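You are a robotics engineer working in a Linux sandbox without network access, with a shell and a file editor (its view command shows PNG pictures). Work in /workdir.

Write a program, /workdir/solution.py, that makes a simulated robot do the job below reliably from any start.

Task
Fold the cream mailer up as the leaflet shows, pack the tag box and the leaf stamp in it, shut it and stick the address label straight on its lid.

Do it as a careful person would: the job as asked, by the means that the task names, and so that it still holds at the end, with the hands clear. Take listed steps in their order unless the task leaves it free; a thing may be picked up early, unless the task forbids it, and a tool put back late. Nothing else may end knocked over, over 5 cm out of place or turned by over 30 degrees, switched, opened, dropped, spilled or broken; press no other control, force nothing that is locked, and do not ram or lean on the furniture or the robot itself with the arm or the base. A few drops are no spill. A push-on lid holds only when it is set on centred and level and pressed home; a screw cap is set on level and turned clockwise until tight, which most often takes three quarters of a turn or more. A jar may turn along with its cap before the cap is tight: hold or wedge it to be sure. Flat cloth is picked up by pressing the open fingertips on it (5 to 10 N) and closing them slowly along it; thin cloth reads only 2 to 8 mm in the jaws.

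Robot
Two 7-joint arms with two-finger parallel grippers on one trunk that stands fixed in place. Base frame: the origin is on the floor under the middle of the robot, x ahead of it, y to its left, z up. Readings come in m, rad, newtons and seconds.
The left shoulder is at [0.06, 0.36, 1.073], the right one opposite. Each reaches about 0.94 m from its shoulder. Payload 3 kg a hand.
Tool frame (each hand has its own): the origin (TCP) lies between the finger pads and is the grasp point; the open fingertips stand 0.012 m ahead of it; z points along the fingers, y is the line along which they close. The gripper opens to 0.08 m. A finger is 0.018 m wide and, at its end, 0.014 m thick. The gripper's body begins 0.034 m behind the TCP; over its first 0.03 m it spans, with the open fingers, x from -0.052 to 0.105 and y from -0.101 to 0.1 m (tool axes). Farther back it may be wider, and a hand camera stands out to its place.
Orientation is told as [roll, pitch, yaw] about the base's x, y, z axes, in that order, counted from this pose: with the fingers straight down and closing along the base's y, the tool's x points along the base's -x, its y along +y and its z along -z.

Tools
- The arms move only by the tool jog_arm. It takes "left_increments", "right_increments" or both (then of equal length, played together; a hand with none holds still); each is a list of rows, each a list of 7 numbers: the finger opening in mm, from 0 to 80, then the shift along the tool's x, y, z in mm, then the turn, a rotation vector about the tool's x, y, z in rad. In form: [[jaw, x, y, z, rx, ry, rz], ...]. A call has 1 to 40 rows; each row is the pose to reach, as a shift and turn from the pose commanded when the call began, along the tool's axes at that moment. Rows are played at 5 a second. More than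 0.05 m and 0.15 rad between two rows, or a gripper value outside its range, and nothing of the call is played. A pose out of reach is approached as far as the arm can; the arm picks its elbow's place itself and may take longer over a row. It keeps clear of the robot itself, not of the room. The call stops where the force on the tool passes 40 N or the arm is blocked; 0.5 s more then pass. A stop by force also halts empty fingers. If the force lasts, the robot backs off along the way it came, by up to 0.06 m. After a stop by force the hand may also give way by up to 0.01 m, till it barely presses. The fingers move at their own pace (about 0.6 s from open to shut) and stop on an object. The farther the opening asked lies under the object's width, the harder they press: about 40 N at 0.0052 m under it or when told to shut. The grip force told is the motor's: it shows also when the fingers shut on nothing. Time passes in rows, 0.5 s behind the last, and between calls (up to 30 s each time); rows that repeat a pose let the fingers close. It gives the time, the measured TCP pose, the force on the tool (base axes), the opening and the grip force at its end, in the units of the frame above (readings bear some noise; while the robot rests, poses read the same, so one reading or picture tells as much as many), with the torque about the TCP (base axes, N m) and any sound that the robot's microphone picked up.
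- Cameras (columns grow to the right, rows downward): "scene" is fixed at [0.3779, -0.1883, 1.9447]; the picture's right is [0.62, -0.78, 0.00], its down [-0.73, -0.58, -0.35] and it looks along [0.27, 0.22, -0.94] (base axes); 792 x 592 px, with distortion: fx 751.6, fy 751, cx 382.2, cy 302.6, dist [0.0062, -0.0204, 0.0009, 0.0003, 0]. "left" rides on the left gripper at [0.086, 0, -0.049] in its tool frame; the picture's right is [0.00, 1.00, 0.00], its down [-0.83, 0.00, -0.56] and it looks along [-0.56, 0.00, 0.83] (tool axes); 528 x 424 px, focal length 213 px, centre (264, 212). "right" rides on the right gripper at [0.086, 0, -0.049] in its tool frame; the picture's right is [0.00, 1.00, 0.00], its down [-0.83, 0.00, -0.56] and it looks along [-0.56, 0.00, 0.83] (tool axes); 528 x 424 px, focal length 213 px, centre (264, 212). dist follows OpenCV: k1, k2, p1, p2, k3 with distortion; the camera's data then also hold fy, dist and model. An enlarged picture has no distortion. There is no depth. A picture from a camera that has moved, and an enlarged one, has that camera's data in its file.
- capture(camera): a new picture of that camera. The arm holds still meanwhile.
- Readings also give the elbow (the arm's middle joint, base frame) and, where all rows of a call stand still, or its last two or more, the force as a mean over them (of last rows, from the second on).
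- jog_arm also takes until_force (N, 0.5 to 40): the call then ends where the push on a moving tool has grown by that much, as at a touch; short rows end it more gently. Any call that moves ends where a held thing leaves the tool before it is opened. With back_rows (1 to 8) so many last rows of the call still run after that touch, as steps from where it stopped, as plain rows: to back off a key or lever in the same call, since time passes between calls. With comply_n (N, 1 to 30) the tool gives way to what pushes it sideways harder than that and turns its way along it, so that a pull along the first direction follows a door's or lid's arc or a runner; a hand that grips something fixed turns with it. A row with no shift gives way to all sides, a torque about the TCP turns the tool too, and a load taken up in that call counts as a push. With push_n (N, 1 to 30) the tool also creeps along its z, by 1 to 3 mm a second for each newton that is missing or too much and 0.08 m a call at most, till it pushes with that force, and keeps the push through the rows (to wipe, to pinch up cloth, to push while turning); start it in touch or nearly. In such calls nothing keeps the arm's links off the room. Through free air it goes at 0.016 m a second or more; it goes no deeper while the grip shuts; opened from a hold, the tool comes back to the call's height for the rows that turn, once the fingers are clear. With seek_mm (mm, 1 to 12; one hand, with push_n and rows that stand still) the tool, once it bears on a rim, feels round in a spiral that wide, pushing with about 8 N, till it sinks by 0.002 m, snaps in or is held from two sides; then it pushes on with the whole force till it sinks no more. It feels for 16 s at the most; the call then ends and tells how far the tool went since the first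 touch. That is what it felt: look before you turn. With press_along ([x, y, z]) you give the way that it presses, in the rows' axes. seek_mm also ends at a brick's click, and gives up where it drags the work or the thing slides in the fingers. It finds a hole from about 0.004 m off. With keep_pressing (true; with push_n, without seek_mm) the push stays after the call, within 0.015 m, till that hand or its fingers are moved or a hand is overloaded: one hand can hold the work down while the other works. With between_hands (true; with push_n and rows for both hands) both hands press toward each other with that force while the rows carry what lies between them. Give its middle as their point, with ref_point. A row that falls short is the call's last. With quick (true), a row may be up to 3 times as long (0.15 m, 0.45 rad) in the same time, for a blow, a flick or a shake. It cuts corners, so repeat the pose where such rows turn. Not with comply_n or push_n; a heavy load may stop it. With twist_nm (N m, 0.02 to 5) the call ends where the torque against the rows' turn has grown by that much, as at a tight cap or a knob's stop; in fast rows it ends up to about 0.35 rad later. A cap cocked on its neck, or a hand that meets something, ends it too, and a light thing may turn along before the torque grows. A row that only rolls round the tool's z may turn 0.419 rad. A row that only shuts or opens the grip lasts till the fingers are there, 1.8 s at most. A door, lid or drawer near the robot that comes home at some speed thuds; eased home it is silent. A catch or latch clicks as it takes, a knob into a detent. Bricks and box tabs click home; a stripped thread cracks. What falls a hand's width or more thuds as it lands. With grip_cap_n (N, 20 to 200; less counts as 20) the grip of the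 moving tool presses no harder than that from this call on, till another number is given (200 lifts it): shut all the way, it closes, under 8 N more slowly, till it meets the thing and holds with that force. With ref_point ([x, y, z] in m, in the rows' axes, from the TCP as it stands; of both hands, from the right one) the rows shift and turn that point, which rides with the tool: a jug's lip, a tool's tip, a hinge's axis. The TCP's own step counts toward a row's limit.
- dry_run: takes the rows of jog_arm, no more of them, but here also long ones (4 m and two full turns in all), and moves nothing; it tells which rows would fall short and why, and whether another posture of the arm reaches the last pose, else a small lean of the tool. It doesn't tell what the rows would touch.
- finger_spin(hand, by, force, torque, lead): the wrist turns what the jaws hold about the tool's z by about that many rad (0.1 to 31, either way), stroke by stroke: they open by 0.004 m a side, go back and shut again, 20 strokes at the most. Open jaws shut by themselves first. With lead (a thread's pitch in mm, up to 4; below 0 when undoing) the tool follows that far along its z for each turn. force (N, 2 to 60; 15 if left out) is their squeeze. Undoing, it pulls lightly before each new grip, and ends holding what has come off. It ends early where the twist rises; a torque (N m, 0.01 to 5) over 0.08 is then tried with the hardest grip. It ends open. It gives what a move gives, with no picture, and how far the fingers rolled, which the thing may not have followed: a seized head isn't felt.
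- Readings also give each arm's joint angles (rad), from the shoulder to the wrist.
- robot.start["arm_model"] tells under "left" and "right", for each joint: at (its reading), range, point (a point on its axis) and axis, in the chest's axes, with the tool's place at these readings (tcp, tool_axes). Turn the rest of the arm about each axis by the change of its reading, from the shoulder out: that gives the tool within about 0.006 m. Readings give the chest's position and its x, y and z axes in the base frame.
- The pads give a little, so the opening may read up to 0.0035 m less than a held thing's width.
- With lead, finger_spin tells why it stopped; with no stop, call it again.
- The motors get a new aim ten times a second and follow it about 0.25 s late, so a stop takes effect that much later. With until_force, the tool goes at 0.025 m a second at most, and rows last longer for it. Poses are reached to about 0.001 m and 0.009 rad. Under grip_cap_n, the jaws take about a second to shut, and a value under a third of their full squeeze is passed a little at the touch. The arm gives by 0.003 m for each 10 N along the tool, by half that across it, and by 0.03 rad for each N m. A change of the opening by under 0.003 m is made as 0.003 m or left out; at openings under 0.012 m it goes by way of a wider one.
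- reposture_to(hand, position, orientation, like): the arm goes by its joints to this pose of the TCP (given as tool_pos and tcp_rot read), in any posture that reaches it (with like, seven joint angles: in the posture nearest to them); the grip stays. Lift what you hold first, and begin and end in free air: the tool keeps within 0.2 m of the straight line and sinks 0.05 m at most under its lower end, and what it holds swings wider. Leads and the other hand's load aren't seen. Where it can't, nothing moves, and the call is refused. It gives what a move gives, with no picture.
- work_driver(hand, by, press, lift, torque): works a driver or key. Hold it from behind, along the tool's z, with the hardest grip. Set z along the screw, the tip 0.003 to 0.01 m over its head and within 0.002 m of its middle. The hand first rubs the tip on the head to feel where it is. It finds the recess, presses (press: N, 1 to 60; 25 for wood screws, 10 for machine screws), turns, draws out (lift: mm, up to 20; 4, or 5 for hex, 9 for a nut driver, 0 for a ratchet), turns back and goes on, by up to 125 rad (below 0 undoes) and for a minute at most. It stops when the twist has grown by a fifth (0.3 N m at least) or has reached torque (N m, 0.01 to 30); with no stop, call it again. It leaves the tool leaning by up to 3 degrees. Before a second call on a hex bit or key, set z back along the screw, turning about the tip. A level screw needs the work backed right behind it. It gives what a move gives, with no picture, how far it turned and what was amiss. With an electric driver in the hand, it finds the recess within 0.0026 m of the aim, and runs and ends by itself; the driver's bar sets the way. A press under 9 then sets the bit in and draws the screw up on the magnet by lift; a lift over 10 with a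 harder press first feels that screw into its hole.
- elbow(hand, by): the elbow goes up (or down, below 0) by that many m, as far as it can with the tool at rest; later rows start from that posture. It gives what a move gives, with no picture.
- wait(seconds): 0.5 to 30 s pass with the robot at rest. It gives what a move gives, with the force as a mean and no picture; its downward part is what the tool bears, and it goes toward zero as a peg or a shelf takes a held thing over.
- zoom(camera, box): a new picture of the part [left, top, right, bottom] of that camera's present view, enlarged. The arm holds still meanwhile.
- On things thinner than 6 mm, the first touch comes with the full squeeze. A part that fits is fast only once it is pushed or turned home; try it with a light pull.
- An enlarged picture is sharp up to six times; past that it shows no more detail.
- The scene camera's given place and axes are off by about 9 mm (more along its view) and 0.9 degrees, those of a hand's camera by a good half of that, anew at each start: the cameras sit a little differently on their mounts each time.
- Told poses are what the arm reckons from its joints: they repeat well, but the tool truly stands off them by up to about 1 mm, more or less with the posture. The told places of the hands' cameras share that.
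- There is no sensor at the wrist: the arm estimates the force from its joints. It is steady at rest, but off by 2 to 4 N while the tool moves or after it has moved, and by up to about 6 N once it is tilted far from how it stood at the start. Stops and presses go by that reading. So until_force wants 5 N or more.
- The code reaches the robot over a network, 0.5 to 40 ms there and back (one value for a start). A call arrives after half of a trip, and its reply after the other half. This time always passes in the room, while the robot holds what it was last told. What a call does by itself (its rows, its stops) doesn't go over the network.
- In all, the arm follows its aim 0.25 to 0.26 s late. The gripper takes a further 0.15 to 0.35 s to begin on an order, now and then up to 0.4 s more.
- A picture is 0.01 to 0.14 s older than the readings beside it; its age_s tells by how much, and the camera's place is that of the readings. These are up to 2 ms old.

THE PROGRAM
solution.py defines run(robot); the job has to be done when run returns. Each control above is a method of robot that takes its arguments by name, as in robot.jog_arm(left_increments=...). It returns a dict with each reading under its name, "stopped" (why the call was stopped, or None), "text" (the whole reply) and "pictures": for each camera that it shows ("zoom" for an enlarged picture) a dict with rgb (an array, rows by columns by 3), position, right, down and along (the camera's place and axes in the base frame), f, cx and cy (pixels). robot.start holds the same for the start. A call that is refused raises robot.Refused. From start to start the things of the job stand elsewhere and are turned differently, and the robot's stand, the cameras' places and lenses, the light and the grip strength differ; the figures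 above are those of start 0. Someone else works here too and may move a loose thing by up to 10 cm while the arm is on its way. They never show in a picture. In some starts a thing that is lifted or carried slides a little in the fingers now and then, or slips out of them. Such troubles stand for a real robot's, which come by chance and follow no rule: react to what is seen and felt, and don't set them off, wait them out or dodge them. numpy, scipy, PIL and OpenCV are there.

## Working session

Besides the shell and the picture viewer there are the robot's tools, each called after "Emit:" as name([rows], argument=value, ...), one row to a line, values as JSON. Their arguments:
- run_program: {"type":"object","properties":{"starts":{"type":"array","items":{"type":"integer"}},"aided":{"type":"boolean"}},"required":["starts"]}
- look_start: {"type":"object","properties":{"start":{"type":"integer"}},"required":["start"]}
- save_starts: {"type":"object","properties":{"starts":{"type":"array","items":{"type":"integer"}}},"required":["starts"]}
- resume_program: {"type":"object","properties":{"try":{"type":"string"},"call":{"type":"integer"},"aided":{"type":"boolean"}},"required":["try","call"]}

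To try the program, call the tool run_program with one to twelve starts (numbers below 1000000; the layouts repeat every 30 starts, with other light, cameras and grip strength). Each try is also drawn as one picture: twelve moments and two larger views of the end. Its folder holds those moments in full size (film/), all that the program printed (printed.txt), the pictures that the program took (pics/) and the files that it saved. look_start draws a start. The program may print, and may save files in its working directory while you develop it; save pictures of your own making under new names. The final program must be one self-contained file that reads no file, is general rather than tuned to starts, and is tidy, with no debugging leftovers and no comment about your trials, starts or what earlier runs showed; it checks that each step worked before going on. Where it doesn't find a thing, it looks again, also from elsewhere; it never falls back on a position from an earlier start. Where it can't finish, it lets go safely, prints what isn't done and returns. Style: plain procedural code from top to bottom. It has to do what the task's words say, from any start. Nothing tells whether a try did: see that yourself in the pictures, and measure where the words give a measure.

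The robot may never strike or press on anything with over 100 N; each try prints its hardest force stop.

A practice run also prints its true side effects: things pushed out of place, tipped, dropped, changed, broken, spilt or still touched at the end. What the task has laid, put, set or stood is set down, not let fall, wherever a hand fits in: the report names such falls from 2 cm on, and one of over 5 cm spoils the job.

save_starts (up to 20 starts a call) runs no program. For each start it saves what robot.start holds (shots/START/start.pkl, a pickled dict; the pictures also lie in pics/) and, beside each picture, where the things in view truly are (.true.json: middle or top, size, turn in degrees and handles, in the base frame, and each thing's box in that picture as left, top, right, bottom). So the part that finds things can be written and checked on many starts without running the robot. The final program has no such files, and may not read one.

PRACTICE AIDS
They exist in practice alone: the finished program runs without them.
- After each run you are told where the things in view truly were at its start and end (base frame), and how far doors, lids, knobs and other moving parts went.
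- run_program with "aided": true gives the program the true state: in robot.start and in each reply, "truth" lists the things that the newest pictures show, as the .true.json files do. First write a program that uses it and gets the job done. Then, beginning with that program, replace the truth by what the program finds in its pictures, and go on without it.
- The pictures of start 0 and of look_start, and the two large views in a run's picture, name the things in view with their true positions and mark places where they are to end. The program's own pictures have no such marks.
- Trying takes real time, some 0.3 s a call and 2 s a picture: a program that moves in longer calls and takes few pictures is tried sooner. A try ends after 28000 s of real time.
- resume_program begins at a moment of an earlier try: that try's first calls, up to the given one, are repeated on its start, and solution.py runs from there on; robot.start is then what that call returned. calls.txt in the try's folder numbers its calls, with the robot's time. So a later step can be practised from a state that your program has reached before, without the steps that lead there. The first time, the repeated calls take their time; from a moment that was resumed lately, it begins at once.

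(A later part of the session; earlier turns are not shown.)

```bash
cd /workdir && cat dev/fold.py
```

```text
# ---------------------------------------------------------------- holding the mailer

def park(s, height=200.0):
    """Take a hand out to its side of the mailer."""
    travel({s: pose_at(vec(-50, s * 270, height), hand_axes(s * V), 60)}, height)


def inspect(s, *names):
    """Look at the mailer from above one side."""
    travel({s: pose_at(vec(-55, s * 85, 175), hand_axes(s * V), 80)}, 187)
    settle(s)
    return look(s, *names)


def press(s, point, axes, jaw=0.0, depth=9.0):
    """Hold the flat blank down with the fingertips."""
    target = touching(point, -W, axes, jaw)
    travel({s: target})
    move(s, shifted(target, 12 * W), shifted(target, 4 * W))
    move(s, shifted(target, -depth * W), speed=15)


def bear_down(s, depth):
    move(s, shifted(state['aim'][s], -depth * W), speed=15)


def lift_off(s):
    move(s, shifted(state['aim'][s], 18 * W), speed=60, loose=True)


def take_hold(s, grip, back, what, thickest=5.0, squeeze=0.0):
    """Come in along the fingers, shut them and check that card is between them."""
    move(s, shifted(grip, -back * grip[1][:, 2]), grip, speed=130)
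    width = jaws(s, squeeze)
    if not 1.5 < width < thickest:
        raise Trouble(f'the {what} is not in the fingers')


def let_go(s, opening=28.0, back=55.0):
    jaws(s, opening)
    move(s, shifted(state['aim'][s], 6 * W - back * state['aim'][s][1][:, 2]))


def hold_front_wall(s, lean=15.0, height=38.0):
    grip = pose_at(vec(-59, s * 55, height), hand_axes(s * V, s * V, lean), 34)
    travel({s: shifted(grip, -50 * grip[1][:, 2])}, 120)
    take_hold(s, grip, 50, 'front wall')


def hold_side_wall(s):
    grip = pose_at(vec(-38, s * 90, 40), hand_axes(-U, -U, 12), 32)
    travel({s: shifted(grip, -40 * grip[1][:, 2])}, 130)
    take_hold(s, grip, 40, 'side wall', thickest=13.0, squeeze=6.0)
    bear_down(s, 5)


def hold_lid(s, depth):
    """Grip the upright lid by its top corner and press the mailer onto the table with it."""
    grip = pose_at(vec(61, s * 86, 158), hand_axes(s * V, s * V, 48), 64, depth=0.0)
    travel({s: shifted(grip, state['frame'] @ vec(-31, s * 120, 0))}, 195)
    take_hold(s, grip, 70, 'lid')
    bear_down(s, depth)


# ---------------------------------------------------------------- raising flaps off the table

def slide_blank(place):
    """Slide the flat blank to a place where both hands reach all of it, and turn it square to the robot."""
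    axes = hand_axes(V)
    for _ in range(4):
        travel({1: pose_at(vec(0, 0, 0), axes, 70)}, 170)
        before = state['origin']
        find_blank(1)
        if np.linalg.norm(state['origin'] - before) > 20:
            continue
        if np.linalg.norm(state['origin'] - place) < 14 and abs(heading()) < 2.5:
            return
        press(1, vec(0, 0, CARD), axes, 70, depth=4.0)
        pressed = state['aim'][1]
        arrived = shifted(pressed, place - state['origin'])
        square = arrived[0], state['frame'].T @ pressed[1], pressed[2]
        move(1, arrived, square, speed=60, loose=True)
        lift_off(1)
        state.update(origin=place, frame=np.eye(3))
    raise Trouble('the blank does not stay where it is slid')


def feel_table(s, spot, axes):
    """The height at which the table reads under this hand, felt through the card."""
    tip = pose_at(spot + CARD * W, axes)
    move(s, shifted(tip, 12 * W), shifted(tip, 4 * W))
    for _ in range(3):
        move(s, shifted(tip, 2.5 * W))
        stopped = move(s, shifted(tip, -2 * W), speed=3)
        floor = local(measured(s)[0])[2] - TIP - CARD
        move(s, shifted(tip, 6 * W))
        if not stopped:
            break
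    return floor


def lift_edge(s, hinge, out, length, axes, floor, squeeze, feel, top, hold):
    """Push a finger's corner against a flap's edge and carry the edge up by friction."""
    def corner(point):
        return pose_at(point, axes, side=-out, reach=FINGER)

    edge = hinge + length * out + (floor - MID) * W
    move(s, corner(edge + 10 * out + 9 * W), corner(edge + 10 * out + 4 * W), speed=100)
    move(s, corner(edge + 8 * out + 1.6 * W), corner(edge + 3 * out + 1.6 * W), speed=12)
    skim = (2.1 - (local(measured(s)[0])[2] - TIP - floor)) * W
    move(s, corner(edge + 2 * out + skim), corner(edge - feel * out + skim), speed=8)
    slack = (local(measured(s)[0]) - edge) @ out - FINGER
    log('   floor', round(floor, 2), 'height', round(local(measured(s)[0])[2] - TIP - floor, 2), 'slack', round(slack, 2))
    start = hinge + slack * out + (floor + 0.2) * W
    move(s, *[corner(on_flap(start, out, W, angle, length - squeeze, 0.8)) for angle in (0, 3, *np.linspace(10, top, top // 8))], loose=True)
    pause(hold)
    move(s, *[corner(on_flap(hinge, out, W, angle, length + gap)) for angle, gap in ((top - 4, 12), (top - 25, 35))], speed=100, loose=True)


def raise_flap(s, name, hinge, out, length, camera, least, squeeze=3.5, feel=4.5, top=80, hold=2.0):
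    """Lift a flap off the table until it stays up by at least `least` degrees."""
    axes = hand_axes(camera)
    for attempt in range(5):
        travel({s: pose_at(hinge + (length + 10) * out, axes, 70)}, 120)
        look(s)
        floor = feel_table(s, hinge + (length - 18) * out - MID * W, axes)
        lift_edge(s, hinge, out, length, axes, floor - 0.15 * attempt, squeeze + 0.5 * attempt, feel + attempt, top, hold)
        move(s, shifted(raised(state['aim'][s], 110), 0, 70))
        if look(s, name, low=0, high=60) >= least:
            return
    raise Trouble(f'a flap ({name}) does not come up')


def fold_back_ear(s):
    """Push a raised back ear right over, so that it springs back to upright."""
    hinge, out, axes = vec(84, s * 90, MID), s * V, hand_axes(-U, s * V, 20)

    def corner(point):
        return pose_at(point, axes, side=-out, reach=FINGER)

    under = [hinge + 56 * (cos(a) * out + sin(a) * W) - 13 * W - 4 * out for a in range(35, 76, 10)]
    over = [on_flap(hinge, out, W, a, 42, MID) for a in np.linspace(85, 153, 9)]
    back = [on_flap(hinge, out, W, a, r, MID) for a, r in ((130, 42), (110, 42), (90, 42), (70, 48), (70, 80))]
    entry = hinge + 62 * out + 14 * W
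    for _ in range(3):
        move(s, corner(entry + 12 * out + 50 * W), corner(entry))
        move(s, *map(corner, [entry - 12 * out] + under + over), speed=50, loose=True)
        pause(10)
        move(s, *map(corner, back), speed=80, loose=True)
        travel({s: pose_at(vec(60, s * 190, 0), hand_axes(-U), 70)}, 120)
        if look(s, ('back ear', s), low=20, high=110) > 80:
            return
    raise Trouble('a back ear does not stand')


def crease_side(s):
    """Stand up the back ear and raise the inner wall on one side."""
    holding = hand_axes(-s * V, -s * V, 25)
    travel({s: pose_at(vec(84, s * 170, 0), hand_axes(-U), 70), -s: pose_at(vec(-20, -s * 100, 0), holding, 60)})
    press(-s, vec(-20, -s * 30, CARD), holding, 60, depth=7.5)
    raise_flap(s, ('back ear', s), vec(84, s * 90, MID), s * V, 56, -U, least=24)
    fold_back_ear(s)
    raise_flap(s, ('inner', s), vec(-20, s * 159, MID), s * V, 58, -U, least=30, hold=6.0)
    lift_off(-s)


def fold_front_wall():
    """Scoop the slightly raised front wall up with the narrow side of the fingers and push it right over."""
    hinge, out = vec(-59, -4, MID), -U

    def axes(a):
        return hand_axes(out, out, np.interp(a, (60, 150), (12, 27)))

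    def under(a, gap=0.0):
        tip = on_flap(hinge, out, W, a, 59 - np.interp(a, (20, 50), (4, 1)), MID) + gap * out + 9 * axes(a)[:, 0] + 13 * axes(a)[:, 2]
        return pose_at(tip + max(0, 4 - tip[2]) * W, axes(a))

    def over(a):
        return touching(on_flap(hinge, out, W, a, np.interp(a, (85, 125, 150), (48, 52, 47)), MID), -on_flap(0, out, W, a, 0, 1), axes(a))

    move(1, shifted(under(12, 25), 70 * W), shifted(under(12, 25), 25 * W), shifted(under(12, 14), 4 * W), under(12, 10))
    move(1, *map(under, range(12, 77, 8)), *map(over, np.linspace(85, 149, 9)), speed=40, loose=True)
    pause(14)
    move(1, *map(over, (130, 110, 90, 75)), shifted(over(75), state['frame'] @ (20 * out + 30 * W)), speed=80, loose=True)


def stand_front_wall():
    travel({-1: pose_at(vec(10, -170, 0), hand_axes(-V)), 1: pose_at(vec(-128, 60, 0), hand_axes(V), 70)})
    press(-1, vec(10, -40, CARD), turn(V, 20) @ hand_axes(U, -V, 20), depth=11.5)
    raise_flap(1, 'front', vec(-59, 24, MID), -U, 59, V, least=13, squeeze=5.5, feel=10, top=50, hold=3.0)
    for _ in range(3):
        fold_front_wall()
        travel({1: pose_at(vec(-100, 70, 0), hand_axes(V), 70)}, 130)
        if look(1, 'front', low=5, high=110) > 76:
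            lift_off(-1)
            travel({-1: pose_at(vec(0, -170, 0), hand_axes(-V), 60)})
            return
    raise Trouble('the front wall does not stand')


# ---------------------------------------------------------------- erecting the tray

def fold_front_ear(s):
    """Sweep a front ear round until it nearly lies on the front wall, while the other hand holds that wall."""
    axes, hinge = hand_axes(s * V, s * V, 8), vec(-59, s * 90, 37)

    def sweep(angle):
        return touching(on_flap(hinge, s * V, U, angle, 38, MID), -on_flap(0, s * V, U, angle, 0, 1), axes)

    travel({s: pose_at(vec(-75, s * 150, 0), hand_axes(s * V), 70)}, 130)
    hold_front_wall(-s)
    state['angles']['front'] = 90
    for _ in range(3):
        look(s)
        start = shifted(sweep(0), state['frame'] @ (-18 * U))
        travel({s: start}, 110)
        move(s, start)
        path = [sweep(a) for a in (*range(0, 150, 10), 153)]
        move(s, *path, speed=60, loose=True)
        pause(10)
        move(s, *path[:6:-1], raised(path[7], 110), speed=100, loose=True)
        travel({s: pose_at(vec(-75, s * 150, 0), hand_axes(s * V), 70)}, 130)
        if look(s, ('front ear', s), low=0, high=110) > 80:
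            return
    raise Trouble('a front ear does not stay in')


def raise_back_wall():
    """Turn the back wall up by its left ear in two goes; the right hand then holds it by the lid."""
    def held(angle, lean, jaw):
        return pose_at(on_flap(vec(59, 90, MID), U, W, angle, 33, -41), hand_axes(-U, U, lean), jaw, depth=0.0)

    travel({1: pose_at(vec(120, 90, 0), hand_axes(-U, U, 20), 34)}, 130)
    for start, end, lean in ((0, 58, 46), (20, 89, 50)):
        jaws(1, 34)
        take_hold(1, held(start, lean, 34), 40, 'back ear')
        move(1, *[held(angle, lean + start - angle, 0) for angle in np.linspace(start, end, 13)], speed=60)
        pause(3)
    state['angles'].update(back=87, lid=2)
    let_go(-1)
    hold_lid(-1, 11)
    let_go(1, 34, 60)


def seat_tabs(s, astride):
    """Press the rolled wall down with the palm, its halves held lightly together, until its tabs click home."""
    depth, clicked = 9.0, False
    for jaw in (8, 11.5, 7.5, 11.5, 8.5, 11.5):
        jaws(s, jaw, loose=True)
        for _ in range(4):
            stopped = move(s, astride(depth, jaw), astride(depth, jaw), speed=8, loose=True)
            clicked = clicked or 'click' in state['heard']
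            if stopped or force(s)[2] > 31 or clicked and jaw < 9:
                break
            depth -= min(3.0, (34 - force(s)[2]) / 2.6)
        depth += 3 * bool(stopped)
        pause(2)
        clicked = clicked or 'click' in state['heard']
        if clicked and jaw > 9:
            break
    return clicked


def roll_over(s):
    """Stand a side wall up, roll it over the ears and lock it in the slots."""
    upright = hand_axes(-U)

    def pulled(outer, inner, jaw=0.0):
        point = vec(-6, s * 93, MID)
        for angle, length in ((outer, 59), ((outer + inner) / 2, 7), (inner, 36)):
            point = on_flap(point, s * V, W, angle, length)
        return pose_at(point, hand_axes(-U, s * V, 90 - inner), jaw)

    def inner_finger(v, w, jaw, reach):
        return pose_at(vec(-6, s * v, w), upright, jaw, side=-s * V, reach=jaw / 2 + reach)

    def over(angle, radius, jaw, reach):
        _, v, w = on_flap(vec(0, 90, 60), W, -V, angle, radius, 3)
        return inner_finger(v, w, jaw, reach)

    def astride(w, jaw, v=90.5):
        return pose_at(vec(-6, s * v, w), upright, jaw)

    travel({s: pose_at(vec(-30, s * 150, 0), upright, 70)}, 160)
    settle(s)
    look(s)
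    take_hold(s, shifted(pulled(0, 64, 70), -2 * W), 60, 'inner wall')
    move(s, *[pulled(outer, min(64 + outer, 112)) for outer in range(0, 91, 6)], speed=80)
    pause(4)
    jaws(s, 60)
    move(s, inner_finger(75, 135, 70, FINGER))
    for _ in range(3):
        move(s, inner_finger(165, 135, 70, FINGER), inner_finger(165, 88, 70, FINGER))
        move(s, *[over(a, 45 + a / 13, 70, FINGER) for a in range(0, 91, 10)], speed=80, loose=True)
        move(s, *[over(a, 38, min(70, 38 * sin(a) + 3 * abs(cos(a)) + 6 + 0.4 * (135 - a)), 0) for a in np.linspace(90, 135, 7)], speed=60, loose=True)
        move(s, astride(33, 28, 83), astride(27, 20), astride(25, 16), astride(19, 16), speed=20, loose=True)
        locked = seat_tabs(s, astride)
        move(s, astride(30, 24), astride(40, 60), astride(135, 60), speed=100, loose=True)
        if locked:
            state['angles'].update({(part, s): 90 for part in ('outer', 'top', 'inner', 'front ear', 'back ear')})
            return
    raise Trouble('a side wall does not lock')


def erect_tray(place):
    """Fold the blank into an open tray and slide that to the given place."""
    crease_side(1)
    crease_side(-1)
    stand_front_wall()
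    fold_front_ear(-1)
    let_go(1)
    fold_front_ear(1)
    raise_back_wall()
    roll_over(1)
    hold_front_wall(1, lean=32, height=42)
    bear_down(1, 5)
    let_go(-1, 40, 70)
    travel({-1: pose_at(vec(-30, -200, 0), hand_axes(-U), 70)}, 190)
    roll_over(-1)
    state['angles'].update(back=90, lid=0)
    travel({-1: pose_at(vec(-50, -330, 0), hand_axes(-U), 70)}, 190)
    bear_down(1, -4)
    move(1, shifted(state['aim'][1], place - state['origin']), speed=80)
    state['origin'] = place
    let_go(1)
    inspect(1)
    park(1)


# ---------------------------------------------------------------- packing and shutting

def pack(name, v):
    """Carry a thing from the board into the tray."""
    width, height = THINGS[name][1:3]
    for _ in range(4):
        centre, turned = find_thing(name)
        grip = centre + (height / 2 - 9 + TIP) * W, hand_axes(-vec(cos(turned), sin(turned), 0)), width + 24.0
        travel({-1: grip}, 130)
        move(-1, shifted(grip, 25 * W))
        move(-1, grip, speed=60)
        held = jaws(-1, 0)
        if abs(held - width) < 5:
            break
        jaws(-1, 80)
    else:
        raise Trouble(f'the {name} cannot be picked up')
    place = pose_at(vec(0, v, 19.5), hand_axes(-U))
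    travel({-1: place}, 130)
    move(-1, shifted(place, 15 * W), speed=120)
    move(-1, place, speed=30)
    jaws(-1, held + 7)
    move(-1, raised(state['aim'][-1], 130))


def fold_tuck():
    """Push the tuck flap forward and down while the right hand holds the lid."""
    axes = hand_axes(-U)

    def sweep(angle):
        radius = np.interp(angle, (75, 105), (42, 33))
        return touching(on_flap(vec(61, 25, 175.3), W, -U, angle, radius, MID), -on_flap(0, W, -U, angle, 0, 1), axes)

    for _ in range(3):
        hold_lid(-1, 8)
        start = shifted(sweep(0), state['frame'] @ (18 * U))
        travel({1: start}, 265)
        move(1, start)
        path = [sweep(a) for a in range(0, 116, 10)] + [sweep(115)]
        move(1, *path, speed=60, loose=True)
        pause(8)
        move(1, *path[:5:-1], raised(path[6], 265), speed=100, loose=True)
        park(1, 255)
        let_go(-1, 40, 70)
        park(-1)
        if inspect(1, 'tuck') > 55:
            return
    raise Trouble('the tuck flap does not stay folded')


def fold_wing(s):
    """Sweep a wing of the upright lid round until it nearly lies on the lid, while the other hand holds the tray."""
    axes = hand_axes(s * V, s * V, 65)

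    def sweep(angle):
        hinge = vec(60 - 9 * cos(angle), s * 82.6, 122)
        return touching(on_flap(hinge, s * V, -U, angle, 40, MID), -on_flap(0, s * V, -U, angle, 0, 1), axes)

    travel({s: pose_at(vec(-50, s * 200, 0), hand_axes(s * V), 70)}, 170)
    hold_side_wall(-s)
    for _ in range(3):
        look(s)
        start = shifted(sweep(0), state['frame'] @ (30 * U))
        aside = shifted(start, state['frame'] @ (s * 40 * V))
        move(s, shifted(aside, state['frame'] @ (-70 * U + 20 * W)), aside, start)
        path = [sweep(a) for a in (*range(0, 150, 10), 154)]
        move(s, *path, speed=60, loose=True)
        pause(11)
        move(s, *path[:7:-1], shifted(path[8], state['frame'] @ (s * 60 * V)), speed=100, loose=True)
        travel({s: pose_at(vec(-50, s * 200, 0), hand_axes(s * V), 70)}, 170)
        if look(s, ('wing', s), low=0, high=120) > 86:
            let_go(-s)
            return
    raise Trouble('a wing of the lid does not stay in')


def shut_lid():
    """Take lid and tuck flap between the fingers like a roof, lead the flap into the tray and press the lid home."""
    hinge = vec(61, 0, 60.35)

    def roof(tilt, fold, spare=0.0):
        axes = hand_axes(V, U, min(45, 53 - tilt))
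        front = on_flap(on_flap(hinge, W, -U, tilt, 115), W, -U, tilt + fold, 31, MID)
        normal, back = on_flap(0, W, -U, tilt, 0, 1), axes[:, 1] * np.sign(axes[0, 1])
        jaw = (MID + spare - (front - hinge) @ normal) / (back @ normal)
        return pose_at(front + jaw / 2 * back, axes, jaw)

    def pushed(u, w, pitch, jaw):
        return pose_at(vec(u, 0, w), hand_axes(V, U, pitch), jaw, side=U, reach=jaw / 2)

    park(-1)
    inspect(1, 'lid', 'tuck')
    lid, tuck = state['angles']['lid'], state['angles']['tuck']
    start = roof(lid, tuck - 20, 18)
    above = shifted(start, -45 * start[1][:, 2])
    travel({1: above}, 265)
    move(1, above, start)
    move(1, roof(lid, tuck, 12), roof(lid + 3, tuck + 3, 9), roof(10, tuck + 8, 6), roof(15, 87, 3), roof(15, 95, 2), roof(15, 103, 1), roof(15, 112), speed=30, loose=True)
    move(1, *[roof(tilt, 112) for tilt in range(20, 73, 4)], speed=70, loose=True)
    move(1, pushed(-1, 78, -15, 53), pushed(-2, 75, -10, 56), pushed(-3, 72, -5, 62), speed=15, loose=True)
    move(1, pushed(-3, 70, -3, 70), pushed(-3, 68, -1, 79), pushed(-3, 68, -1, 79), speed=15, loose=True)
    move(1, pushed(-4, 62, 0, 79), pushed(-4, 54, 0, 79), speed=10, loose=True)
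    pause(6)
    move(1, raised(state['aim'][1], 150), loose=True)
    state['origin'] = state['origin'] - 12 * state['frame'][:, 0]
    state['angles'].update(lid=91, tuck=88)
    if inspect(1, 'lid') < 85:
        raise Trouble('the lid does not stay shut')


# ---------------------------------------------------------------- the label

def pick_label():
    """Pinch the right corner of the label where it overhangs the feeder, and peel it off; return that corner's u on the lid."""
    centre, turned, overhang = find_label()
    deep, left = vec(cos(turned), sin(turned), 0), vec(-sin(turned), cos(turned), 0)
    axes = hand_axes(-deep, -left, 67)
    grip = centre + 28 * overhang * deep - 28 * left + 4.5 * W - TIP * axes[:, 2], axes, 26.0
    away = shifted(grip, -40 * left + 12 * W)
    travel({-1: away}, 190)
    move(-1, away, shifted(grip, -18 * left + 3 * W), speed=120)
    move(-1, grip, speed=40)
    jaws(-1, 0)
    move(-1, shifted(state['aim'][-1], 15 * W), shifted(state['aim'][-1], 55 * W + 15 * overhang * deep), speed=25, loose=True)
    return 28 * overhang


def dab(u, v, axes):
    spot = touching(vec(u, v, 61.7), -W, axes)
    move(1, shifted(spot, 6 * W), speed=120)
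    move(1, shifted(spot, -3.5 * W), shifted(spot, -3.5 * W), speed=20, loose=True)


def stick_label():
    """Lay the label's free end on the lid, press it on with the other hand, let go and press down the rest."""
    u = pick_label()

    def held(v, w, jaw=0.0):
        return pose_at(vec(u, v, w), hand_axes(-U, -V, 62), jaw, depth=0.0)

    inspect(1)
    presser = hand_axes(V, V, 15)
    travel({-1: held(-46, 140), 1: pose_at(vec(0, 120, 130), presser)}, 160)
    move(-1, held(-46, 120), speed=100)
    move(-1, held(-46, 111), held(-50, 100), held(-53.5, 88), speed=20, loose=True)
    move(1, pose_at(vec(0, 14, 100), presser))
    dab(0, 14, presser)
    move(-1, *[held(-54, 92, 10)] * 3, loose=True)
    move(-1, held(-80, 94, 10), speed=20, loose=True)
    move(-1, held(-150, 170, 10))
    park(-1)
    lift_off(1)
    for v in np.linspace(16, -58, 8):
        dab(0, v, hand_axes(-U, V, 10))
        move(1, shifted(state['aim'][1], 10 * W))
    inspect(1)
    park(1)


def run(robot):
    begin(robot)
    flat_place, tray_place = survey()
    slide_blank(flat_place)
    calibrate_cameras()
    erect_tray(tray_place)
    pack('tag box', 28)
    pack('leaf stamp', -30)
    fold_tuck()
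    fold_wing(1)
    fold_wing(-1)
    shut_lid()
    stick_label()
```

```bash
cd /workdir && cat dev/aided.py dev/debug.py dev/lg.sh dev/off.py dev/vis.py
```

```text
# ---------------------------------------------------------------- stand-ins for vision (development only)
import pickle
THINGS = {'tag box': (90, 48, 17), 'leaf stamp': (45, 45, 18)}
TRUE_NAME = {'front': 'front wall', 'back': 'back wall', 'lid': 'lid', 'tuck': 'tuck flap'}
for _s in HAND:
    for _k, _n in (('front ear', 'front ear'), ('back ear', 'back ear'), ('outer', 'outer wall'), ('top', 'wall top'), ('inner', 'inner wall'), ('wing', 'lid wing')):
        TRUE_NAME[_k, _s] = HAND[_s] + ' ' + _n
def true_angles():
    return {k: state['true']['cream mailer ' + n]['now'] for k, n in TRUE_NAME.items() if 'cream mailer ' + n in state['true']}
def record(s, kind, names=(), **more):
    r = state['robot'].capture(camera=HAND[s]); read_truth(r.get('truth', []), False)
    belief = dict(origin=state.get('origin'), frame=state.get('frame'), angles=dict(state.get('angles', {})))
    snap(f'{kind} {HAND[s]} {names or ""}', adopt=True)
    with open('looks.pkl', 'ab') as f:
        pickle.dump(dict(s=s, kind=kind, names=names, picture=r['pictures'][HAND[s]], hands={k: measured(k) for k in HAND}, belief=belief, origin=state['origin'], frame=state['frame'], angles=true_angles(), true=dict(state['true']), **more), f)
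def look(s, *names, low=0, high=120):
    record(s, 'look', names, low=low, high=high)
    t = true_angles()
    for n in names: state['angles'][n] = t[n]
    return t[names[0]] if names else None
def find_blank(s): record(s, 'blank')
def survey():
    state['angles'] = {}
    for s in HAND: elbow_up(s)
    move_both({s: [raised(state['aim'][s], 300), (vec(580, s * 200, 1150), hand_axes(-U, U, 8), 80.0)] for s in HAND})
    for s in HAND: record(s, 'survey')
    o = state['origin']; board = 1000 * state['true']['address label']['centre'][1] + 108
    far = (outline('tuck', {}) @ state['frame'].T + o)[:, 0].max() + 25
    x = min(max(525, o[0] - 60), far - 300); y = np.clip(board + 305, 135, max(240, board + 259))
    log('places', x, y, board, far)
    move(-1, (vec(450, -330, 1000), DOWNWARD, 80.0))
    return vec(x, y, 740), vec(max(x, 525), max(board + 175, 120), 740)
def calibrate_cameras():
    for s in (1, -1):
        park(-s, 250)
        for spot, camera in ((vec(-60, s * 20, 250), -U), (vec(20, s * 90, 150), s * V), (vec(80, s * 110, 210), U)):
            move(s, pose_at(spot, hand_axes(camera), 80)); record(s, 'calib')
        move(s, pose_at(vec(0, s * 170, 210), hand_axes(s * V), 80))
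def hover(name):
    p = 1000 * vec(*state['true'][name]['centre'])
    travel({-1: (p - 40 * U, DOWNWARD, 80.0)}, 190); record(-1, name)
    x = state['true'][name]; return 1000 * vec(*x['centre']), x['yaw']
def find_thing(name):
    c, yaw = hover(name); return c, (yaw + 45) % 90 - 45
def find_label():
    c, yaw = hover('address label'); return c + 0.5 * W, (yaw + 45) % 90 - 45, (-1 if abs(yaw + 90) < 45 else 1)
_pause = pause
def pause(seconds):
    _pause(seconds)
    if state['heard']: log('  ', state['heard'])
    if seconds >= 2: snap('hold')
_begin = begin
def begin(robot):
    if 'arm_model' not in robot.start: robot.start = dict(robot.wait(seconds=0.5), arm_model=ARM_MODEL)
    _begin(robot)
    for s in HAND:
        if robot.start[HAND[s] + '_grasp_force'] > 15: state['aim'][s] = (*state['aim'][s][:2], 0.0)
    r = robot.capture(camera='scene'); state['scene'] = r['pictures']['scene']; read_truth(r['truth'])
    for c in ('left', 'right'): read_truth(robot.capture(camera=c)['truth'])
    snap('begin', adopt=True); state['angles'] = true_angles(); state['strict'] = False


# ---------------------------------------------------------------- development only
import builtins
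np.set_printoptions(precision=1, suppress=True, linewidth=200)
def log(*a):
    with open('log.txt', 'a') as f: builtins.print(*a, file=f)
HAND_BOXES = [((-14, 14), (-101, 101), (-50, -34)), ((-24, 24), (-101, 101), (-70, -50)), ((-31, 31), (-101, 101), (-100, -70)), ((-52, -30), (-16, 16), (-85, -45)), ((76, 107), (-15, 15), (-76, -44)), ((20, 80), (-8, 8), (-80, -60)), ((-45, 45), (-45, 45), (-200, -100)), ((-9, 9), (-25, 25), (-34, 12))]
_g = np.linspace(0, 1, 7); _G = np.array(np.meshgrid(_g, _g, _g)).reshape(3, -1).T
HAND_PTS = np.vstack([np.array(b)[:, 0] + _G * np.diff(np.array(b))[:, 0] for b in HAND_BOXES])
def hand_gap(a, b):
    best = 1e9
    for p, q in ((a, b), (b, a)):
        X = (HAND_PTS @ p[1].T + p[0] - q[0]) @ q[1]
        for bx in HAND_BOXES:
            bx = np.array(bx, float); d = np.maximum(bx[:, 0] - X, X - bx[:, 1])
            best = min(best, np.where((d > 0).any(1), np.linalg.norm(np.maximum(d, 0), axis=1), d.max(1)).min())
    return best
def arm_text():
    pts = {}; out = ''
    for s in HAND:
        q = state['reading'][HAND[s] + '_joint angles']; p, A = arm_points(s, q)
        along = unit(p[4] - p[0]); outward = s * unit(np.cross(W, along)); el = p[3] - p[0]
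        out += f" sw{np.degrees(np.arctan2(el @ outward, el @ (s * np.cross(along, outward)))):.0f}/{q[4]:.1f},{q[5]:.1f},{q[6]:.1f}"
        k = np.linspace(0, 1, 15)[:, None]; pts[s] = np.vstack([a + k * (b - a) for a, b in ((p[2], p[3]), (p[3], p[4]), (p[4], p[6] - 107 * A[:, 2]), (p[6] - 107 * A[:, 2], p[6]))])
    d = np.linalg.norm(pts[1][:, None] - pts[-1][None], axis=2); i, j = np.unravel_index(d.argmin(), d.shape)
    return out + f" arms{d.min():.0f}({i / 15:.1f},{j / 15:.1f})"
def trace(batch):
    r = state['reading']; state['calls'] = state.get('calls', 0) + 1
    n = len(next(iter(batch.values())))
    gap = min(hand_gap(*[batch[s][k] if s in batch else state['aim'][s] for s in HAND]) for k in range(n - 1, -1, -3))
    out = f"  t{r['time_s']:.0f}"
    for s in batch:
        m = measured(s); e = state['frame'].T @ (m[0] - batch[s][-1][0]); ea = np.degrees(Rotation.from_matrix(m[1].T @ batch[s][-1][1]).magnitude())
        out += f" {HAND[s][0].upper()}{np.round(local(m[0])).astype(int)}" + (f" e{e}" if np.abs(e).max() > 1.2 else '') + (f" ea{ea:.1f}" if ea > 1.2 else '') + (f" F{np.round(state['frame'].T @ force(s)).astype(int)}" if np.linalg.norm(force(s)) > 4 else '') + (f" j{m[2]:.1f}" if m[2] > .3 else '')
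    for s in HAND:
        if s not in batch and np.linalg.norm(force(s)) > 5: out += f" ({HAND[s][0]}F{np.round(state['frame'].T @ force(s)).astype(int)})"
    if state.get('arm_log'): out += arm_text()
    extra = [l for l in r['text'].split('\n') if not l.startswith(('time_s', 'left_', 'right_', 'chest', 'left joints', 'right joints', 'stops so far'))]
    log(out + (f" GAP{gap:.0f}" if gap < 15 else ''), *[x.replace(' (the readings are from after the stop); the commanded pose is now the measured one', '').replace('the force on the tool passed its limit at', 'force') for x in extra])
    if 'out of reach' in r['text'] and state.get('strict', True): snap('short'); raise SystemExit
SHORT = {'front wall': 'F', 'back wall': 'B', 'lid': 'lid', 'tuck flap': 'tuck', 'front ear': 'fe', 'back ear': 'be', 'outer wall': 'o', 'wall top': 't', 'inner wall': 'i', 'lid wing': 'wg'}
def read_truth(truth, adopt=True):
    t = {x['name']: x for x in truth}; state.setdefault('true', {}).update(t)
    ang = {}
    for n, x in t.items():
        if 'now' in x and n.startswith('cream mailer '):
            n = n[13:]; p = ''
            if n.startswith(('left ', 'right ')): p = n[0].upper(); n = n.split(' ', 1)[1]
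            ang[p + SHORT.get(n, n)] = x['now']
    state.setdefault('true_angles', {}).update(ang)
    head = ''
    if 'cream mailer' in t:
        m = t['cream mailer']; a = m['yaw'] + 90
        for k1, k2, off in (('cream mailer left outer wall', 'cream mailer right outer wall', -90),):
            if k1 in t and k2 in t:
                d = np.array(t[k1]['pivot']) - t[k2]['pivot']; a = np.degrees(np.arctan2(d[1], d[0])) + off
        o = vec(m['centre'][0] * 1000, m['centre'][1] * 1000, 740)
        if 'origin' in state: head = f"d{local(o)[:2]} dyaw {a - np.degrees(np.arctan2(state['frame'][1, 0], state['frame'][0, 0])):.1f} z{m['centre'][2] * 1000 - 741:.0f} tilt {m['tilt']}"
        if adopt: state['origin'] = o; state['frame'] = turn(W, a)
    return head + ' ' + ' '.join(f"{k}={v:.0f}" for k, v in sorted(ang.items()) if abs(v) > 1.5)
def snap(tag, c=(20, 0, 50), size=230, adopt=False):
    if 'scene' not in state: state['scene'] = state['robot'].capture(camera='scene')['pictures']['scene']
    pic = state['scene']
    d = (state['origin'] + state['frame'] @ vec(*c)) / 1000 - pic['position']; z = d @ pic['along']
    x, y = pic['cx'] + pic['f'] * (d @ pic['right']) / z, pic['cy'] + pic['f'] * (d @ pic['down']) / z
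    k = size / 1000 * pic['f'] / z
    r = state['robot'].zoom(camera='scene', box=[int(max(0, x - k)), int(max(0, y - k * .75)), int(min(791, x + k)), int(min(591, y + k * .75))])
    log('#', tag, read_truth(r.get('truth', []), adopt))
def label_snap(tag):
    snap(tag, local(measured(-1)[0]) + vec(20, 30, 0), 110); eye(-1, ''); x = state['true']['address label']; log('   label', local(1000 * vec(*x['centre'])), {k: v for k, v in x.items() if k not in ('name', 'centre', 'box')})
def eye(s, tag):
    r = state['robot'].capture(camera=HAND[s]); log('#', tag, read_truth(r.get('truth', []), False))
ARM_MODEL = {'left': {'at': [0.4496, -0.03543, 0.09582, 2.1759, 0.00332, 1.00007, 0.54419], 'range': [[-2.86234, 2.86234], [-1.72788, 1.72788], [-2.86234, 2.86234], [0.10472, 3.03687], [-2.86234, 2.86234], [-0.57596, 3.12414], [-3.64774, 2.07694]], 'point': [[0.06, 0.36, 0.0], [0.06, 0.36, 0.0], [0.0499, 0.3649, 0.3158], [0.1204, 0.3221, 0.3187], [0.4351, 0.1317, 0.181], [0.4351, 0.1317, 0.181], [0.5105, 0.0862, 0.0741]], 'axis': [[0.0, 0.0, -1.0], [0.4346, 0.9006, 0.0], [0.0319, -0.0154, -0.9994], [0.5187, 0.8549, 0.0034], [-0.7208, 0.4352, 0.5395], [0.5172, 0.8559, 0.0005], [-0.001, 0.0, 1.0]], 'slides': [False, False, False, False, False, False, False], 'tcp': [0.5106, 0.0862, -0.0259], 'tool_axes': [[-1.0, -0.0006, -0.001], [-0.0006, 1.0, 0.0], [0.001, 0.0, -1.0]]}, 'right': {'at': [0.07365, -0.07871, 0.08378, 2.21081, 0.00698, 1.00863, 0.15237], 'range': [[-2.86234, 2.86234], [-1.72788, 1.72788], [-2.86234, 2.86234], [0.10472, 3.03687], [-2.86234, 2.86234], [-0.57596, 3.12414], [-3.64774, 2.07694]], 'point': [[0.06, -0.36, 0.0], [0.06, -0.36, 0.0], [0.0352, -0.3618, 0.315], [0.1165, -0.3489, 0.3215], [0.481, -0.292, 0.1868], [0.481, -0.292, 0.1868], [0.568, -0.2786, 0.0798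]], 'axis': [[0.0, 0.0, 1.0], [-0.0736, 0.9973, 0.0], [-0.0784, -0.0058, 0.9969], [-0.1566, 0.9876, -0.0066], [0.8365, 0.1291, -0.5326], [-0.1529, 0.9882, -0.0006], [0.0006, -0.0005, -1.0]], 'slides': [False, False, False, False, False, False, False], 'tcp': [0.5681, -0.2787, -0.0202], 'tool_axes': [[-1.0, -0.0012, -0.0006], [-0.0012, 1.0, -0.0005], [0.0006, -0.0005, -1.0]]}}
def dry(name, seq):
    cur = dict(state['aim']); rows = {s: [] for s in HAND}; gap = 1e9
    for step in seq:
        cur.update(step)
        for s in HAND: rows[s].append(as_row(s, cur[s]))
        gap = min(gap, hand_gap(cur[1], cur[-1]))
    try: t = state['robot'].dry_run(left_increments=rows[1], right_increments=rows[-1])['text']
    except Exception as e: t = str(e)
    log('DRY', name, f'gap{gap:.0f}', t[:330].replace('\n', ' | '))
#!/bin/bash
# show the newest run's log, shortened
cd /workdir; date +%T; d=${1:-$(ls -d runs/*|tail -1)}; echo $d; cut -c1-230 $d/log.txt | sed -E 's/ (Lbe|Lfe|Rbe|Rfe)=(89|90|91)//g; s/ [LR][iot]=(8[789]|9[012])//g' | cut -c1-170
# offline geometry helpers: exec(open('dev/off.py').read())
import cv2
for f in ('motion','model','kin','debug','aided','fold'): exec(open(f'/workdir/dev/{f}.py').read())
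state['origin']=vec(0,0,0); state['frame']=np.eye(3)
def hand_parts(jaw):
    j=jaw/2; B={'body':HAND_BOXES[:3],'box':HAND_BOXES[3:4],'cam':HAND_BOXES[4:6],'wrist':HAND_BOXES[6:7]}
    for k,n in ((1,'+'),(-1,'-')):
        yy=lambda a,b:tuple(sorted((k*(j+a),k*(j+b))))
        B['tip'+n]=[((-9,9),yy(0,14),(-6.5,8)),((-7.5,7.5),yy(0,14),(8,11)),((-5,5),yy(0,14),(11,12))]
        B['fing'+n]=[((-10,10),yy(3,17),(-12,-6.5)),((-10,10),yy(5,21),(-18,-12)),((-10.5,10.5),yy(5,26),(-34,-18))]
    return B
def panel_points(name,angles):
    P=np.array(PANELS[name][3],float); lo,hi=P.min(0),P.max(0)
    g=np.array(np.meshgrid(np.arange(lo[0],hi[0],4),np.arange(lo[1],hi[1],4))).reshape(2,-1).T
    g=[p for p in g if cv2.pointPolygonTest(P.astype(np.float32),tuple(map(float,p)),False)>0]
    e=np.vstack([a+(b-a)*np.linspace(0,1,int(np.linalg.norm(b-a)/1.5)+2)[:,None] for a,b in zip(P,np.roll(P,-1,0))])
    return np.column_stack([np.vstack([np.array(g).reshape(-1,2),e]),np.full(len(g)+len(e),MID)])
_PP={n:panel_points(n,{}) for n in PANELS}
def box_d(X,bx):
    bx=np.array(bx,float); d=np.maximum(bx[:,0]-X,X-bx[:,1]); return np.where((d>0).any(1),np.linalg.norm(np.maximum(d,0),axis=1),d.max(1)).min()
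def clear(pose,angles,lim=8,skip=()):
    out=[]
    parts=hand_parts(pose[2])
    for n in PANELS:
        if n in skip: continue
        X=(folded(n,_PP[n],angles)-pose[0])@pose[1]
        for k,bs in parts.items():
            d=min(box_d(X,b) for b in bs)-MID
            if d<lim: out.append(f"{k}~{n if isinstance(n,str) else n[0]+'LR'[n[1]<0]}:{d:.0f}")
    for k,bs in parts.items():
        z=min(((np.array(b)[:,0]+_G*np.diff(np.array(b))[:,0])@pose[1].T+pose[0])[:,2].min() for b in bs)
        if z<lim and not k.startswith('tip'): out.append(f'{k}~table:{z:.0f}')
    return ' '.join(out)
def draw(scenes,path='/workdir/v/a.png',scale=1.0,size=(400,330)):
    # scenes: list of (angles, [poses]); three views each
    views=[(-V,W,vec(0,0,110)),(U,W,vec(30,0,110)),(-V,U,vec(30,0,0))]
    img=np.full((size[1]*len(scenes),size[0]*3,3),255,np.uint8)
    for r,(angles,poses) in enumerate(scenes):
        for c,(a,b,o) in enumerate(views):
            t=np.full((size[1],size[0],3),255,np.uint8)
            px=lambda P:np.round(np.column_stack([(P-o)@a*scale+size[0]/2,size[1]/2-(P-o)@b*scale])).astype(np.int32)
            for n in PANELS: cv2.polylines(t,[px(outline(n,angles))],True,(0,110,160),1,cv2.LINE_AA)
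            for pose,col in zip(poses,((200,0,0),(0,0,200))):
                for bs in hand_parts(pose[2]).values():
                    for bx in bs:
                        C=np.array(np.meshgrid(*bx)).reshape(3,-1).T@pose[1].T+pose[0]
                        cv2.polylines(t,[cv2.convexHull(px(C))],True,col,1,cv2.LINE_AA)
            t[-1]=t[:,-1]=0; img[r*size[1]:(r+1)*size[1],c*size[0]:(c+1)*size[0]]=t
    cv2.imwrite(path,img)
def lean2(cam, s, side, back): return turn(V, back) @ hand_axes(cam, s*V, side)
import json, numpy as np, cv2
from PIL import Image
def load(path):
    c=json.load(open(path.replace('.png','.json'))); c['rgb']=np.array(Image.open(path).convert('RGB'))
    for k in ['position','right','down','along']: c[k]=np.array(c[k],float)
    return c
def proj(c,P):
    d=np.asarray(P)-c['position']; z=d@c['along']; x=d@c['right']/z; y=d@c['down']/z
    if 'dist' in c:
        k1,k2,p1,p2,k3=c['dist']; r=x*x+y*y; s=1+k1*r+k2*r*r+k3*r**3
        x,y=x*s+2*p1*x*y+p2*(r+2*x*x), y*s+p1*(r+2*y*y)+2*p2*x*y
    return np.stack([c['cx']+c['f']*x,c['cy']+c.get('fy',c['f'])*y],-1)
def ortho(c,org,yaw,ur,vr,res):
    # picture: u up, v left
    u=np.arange(ur[1],ur[0],-res); v=np.arange(vr[1],vr[0],-res)
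    U,V=np.meshgrid(u,v,indexing='ij'); cs,sn=np.cos(yaw),np.sin(yaw)
    P=np.stack([org[0]+U*cs-V*sn,org[1]+U*sn+V*cs,org[2]+0*U],-1)
    m=proj(c,P).astype(np.float32)
    return cv2.remap(c['rgb'],m[...,0],m[...,1],cv2.INTER_CUBIC)
```

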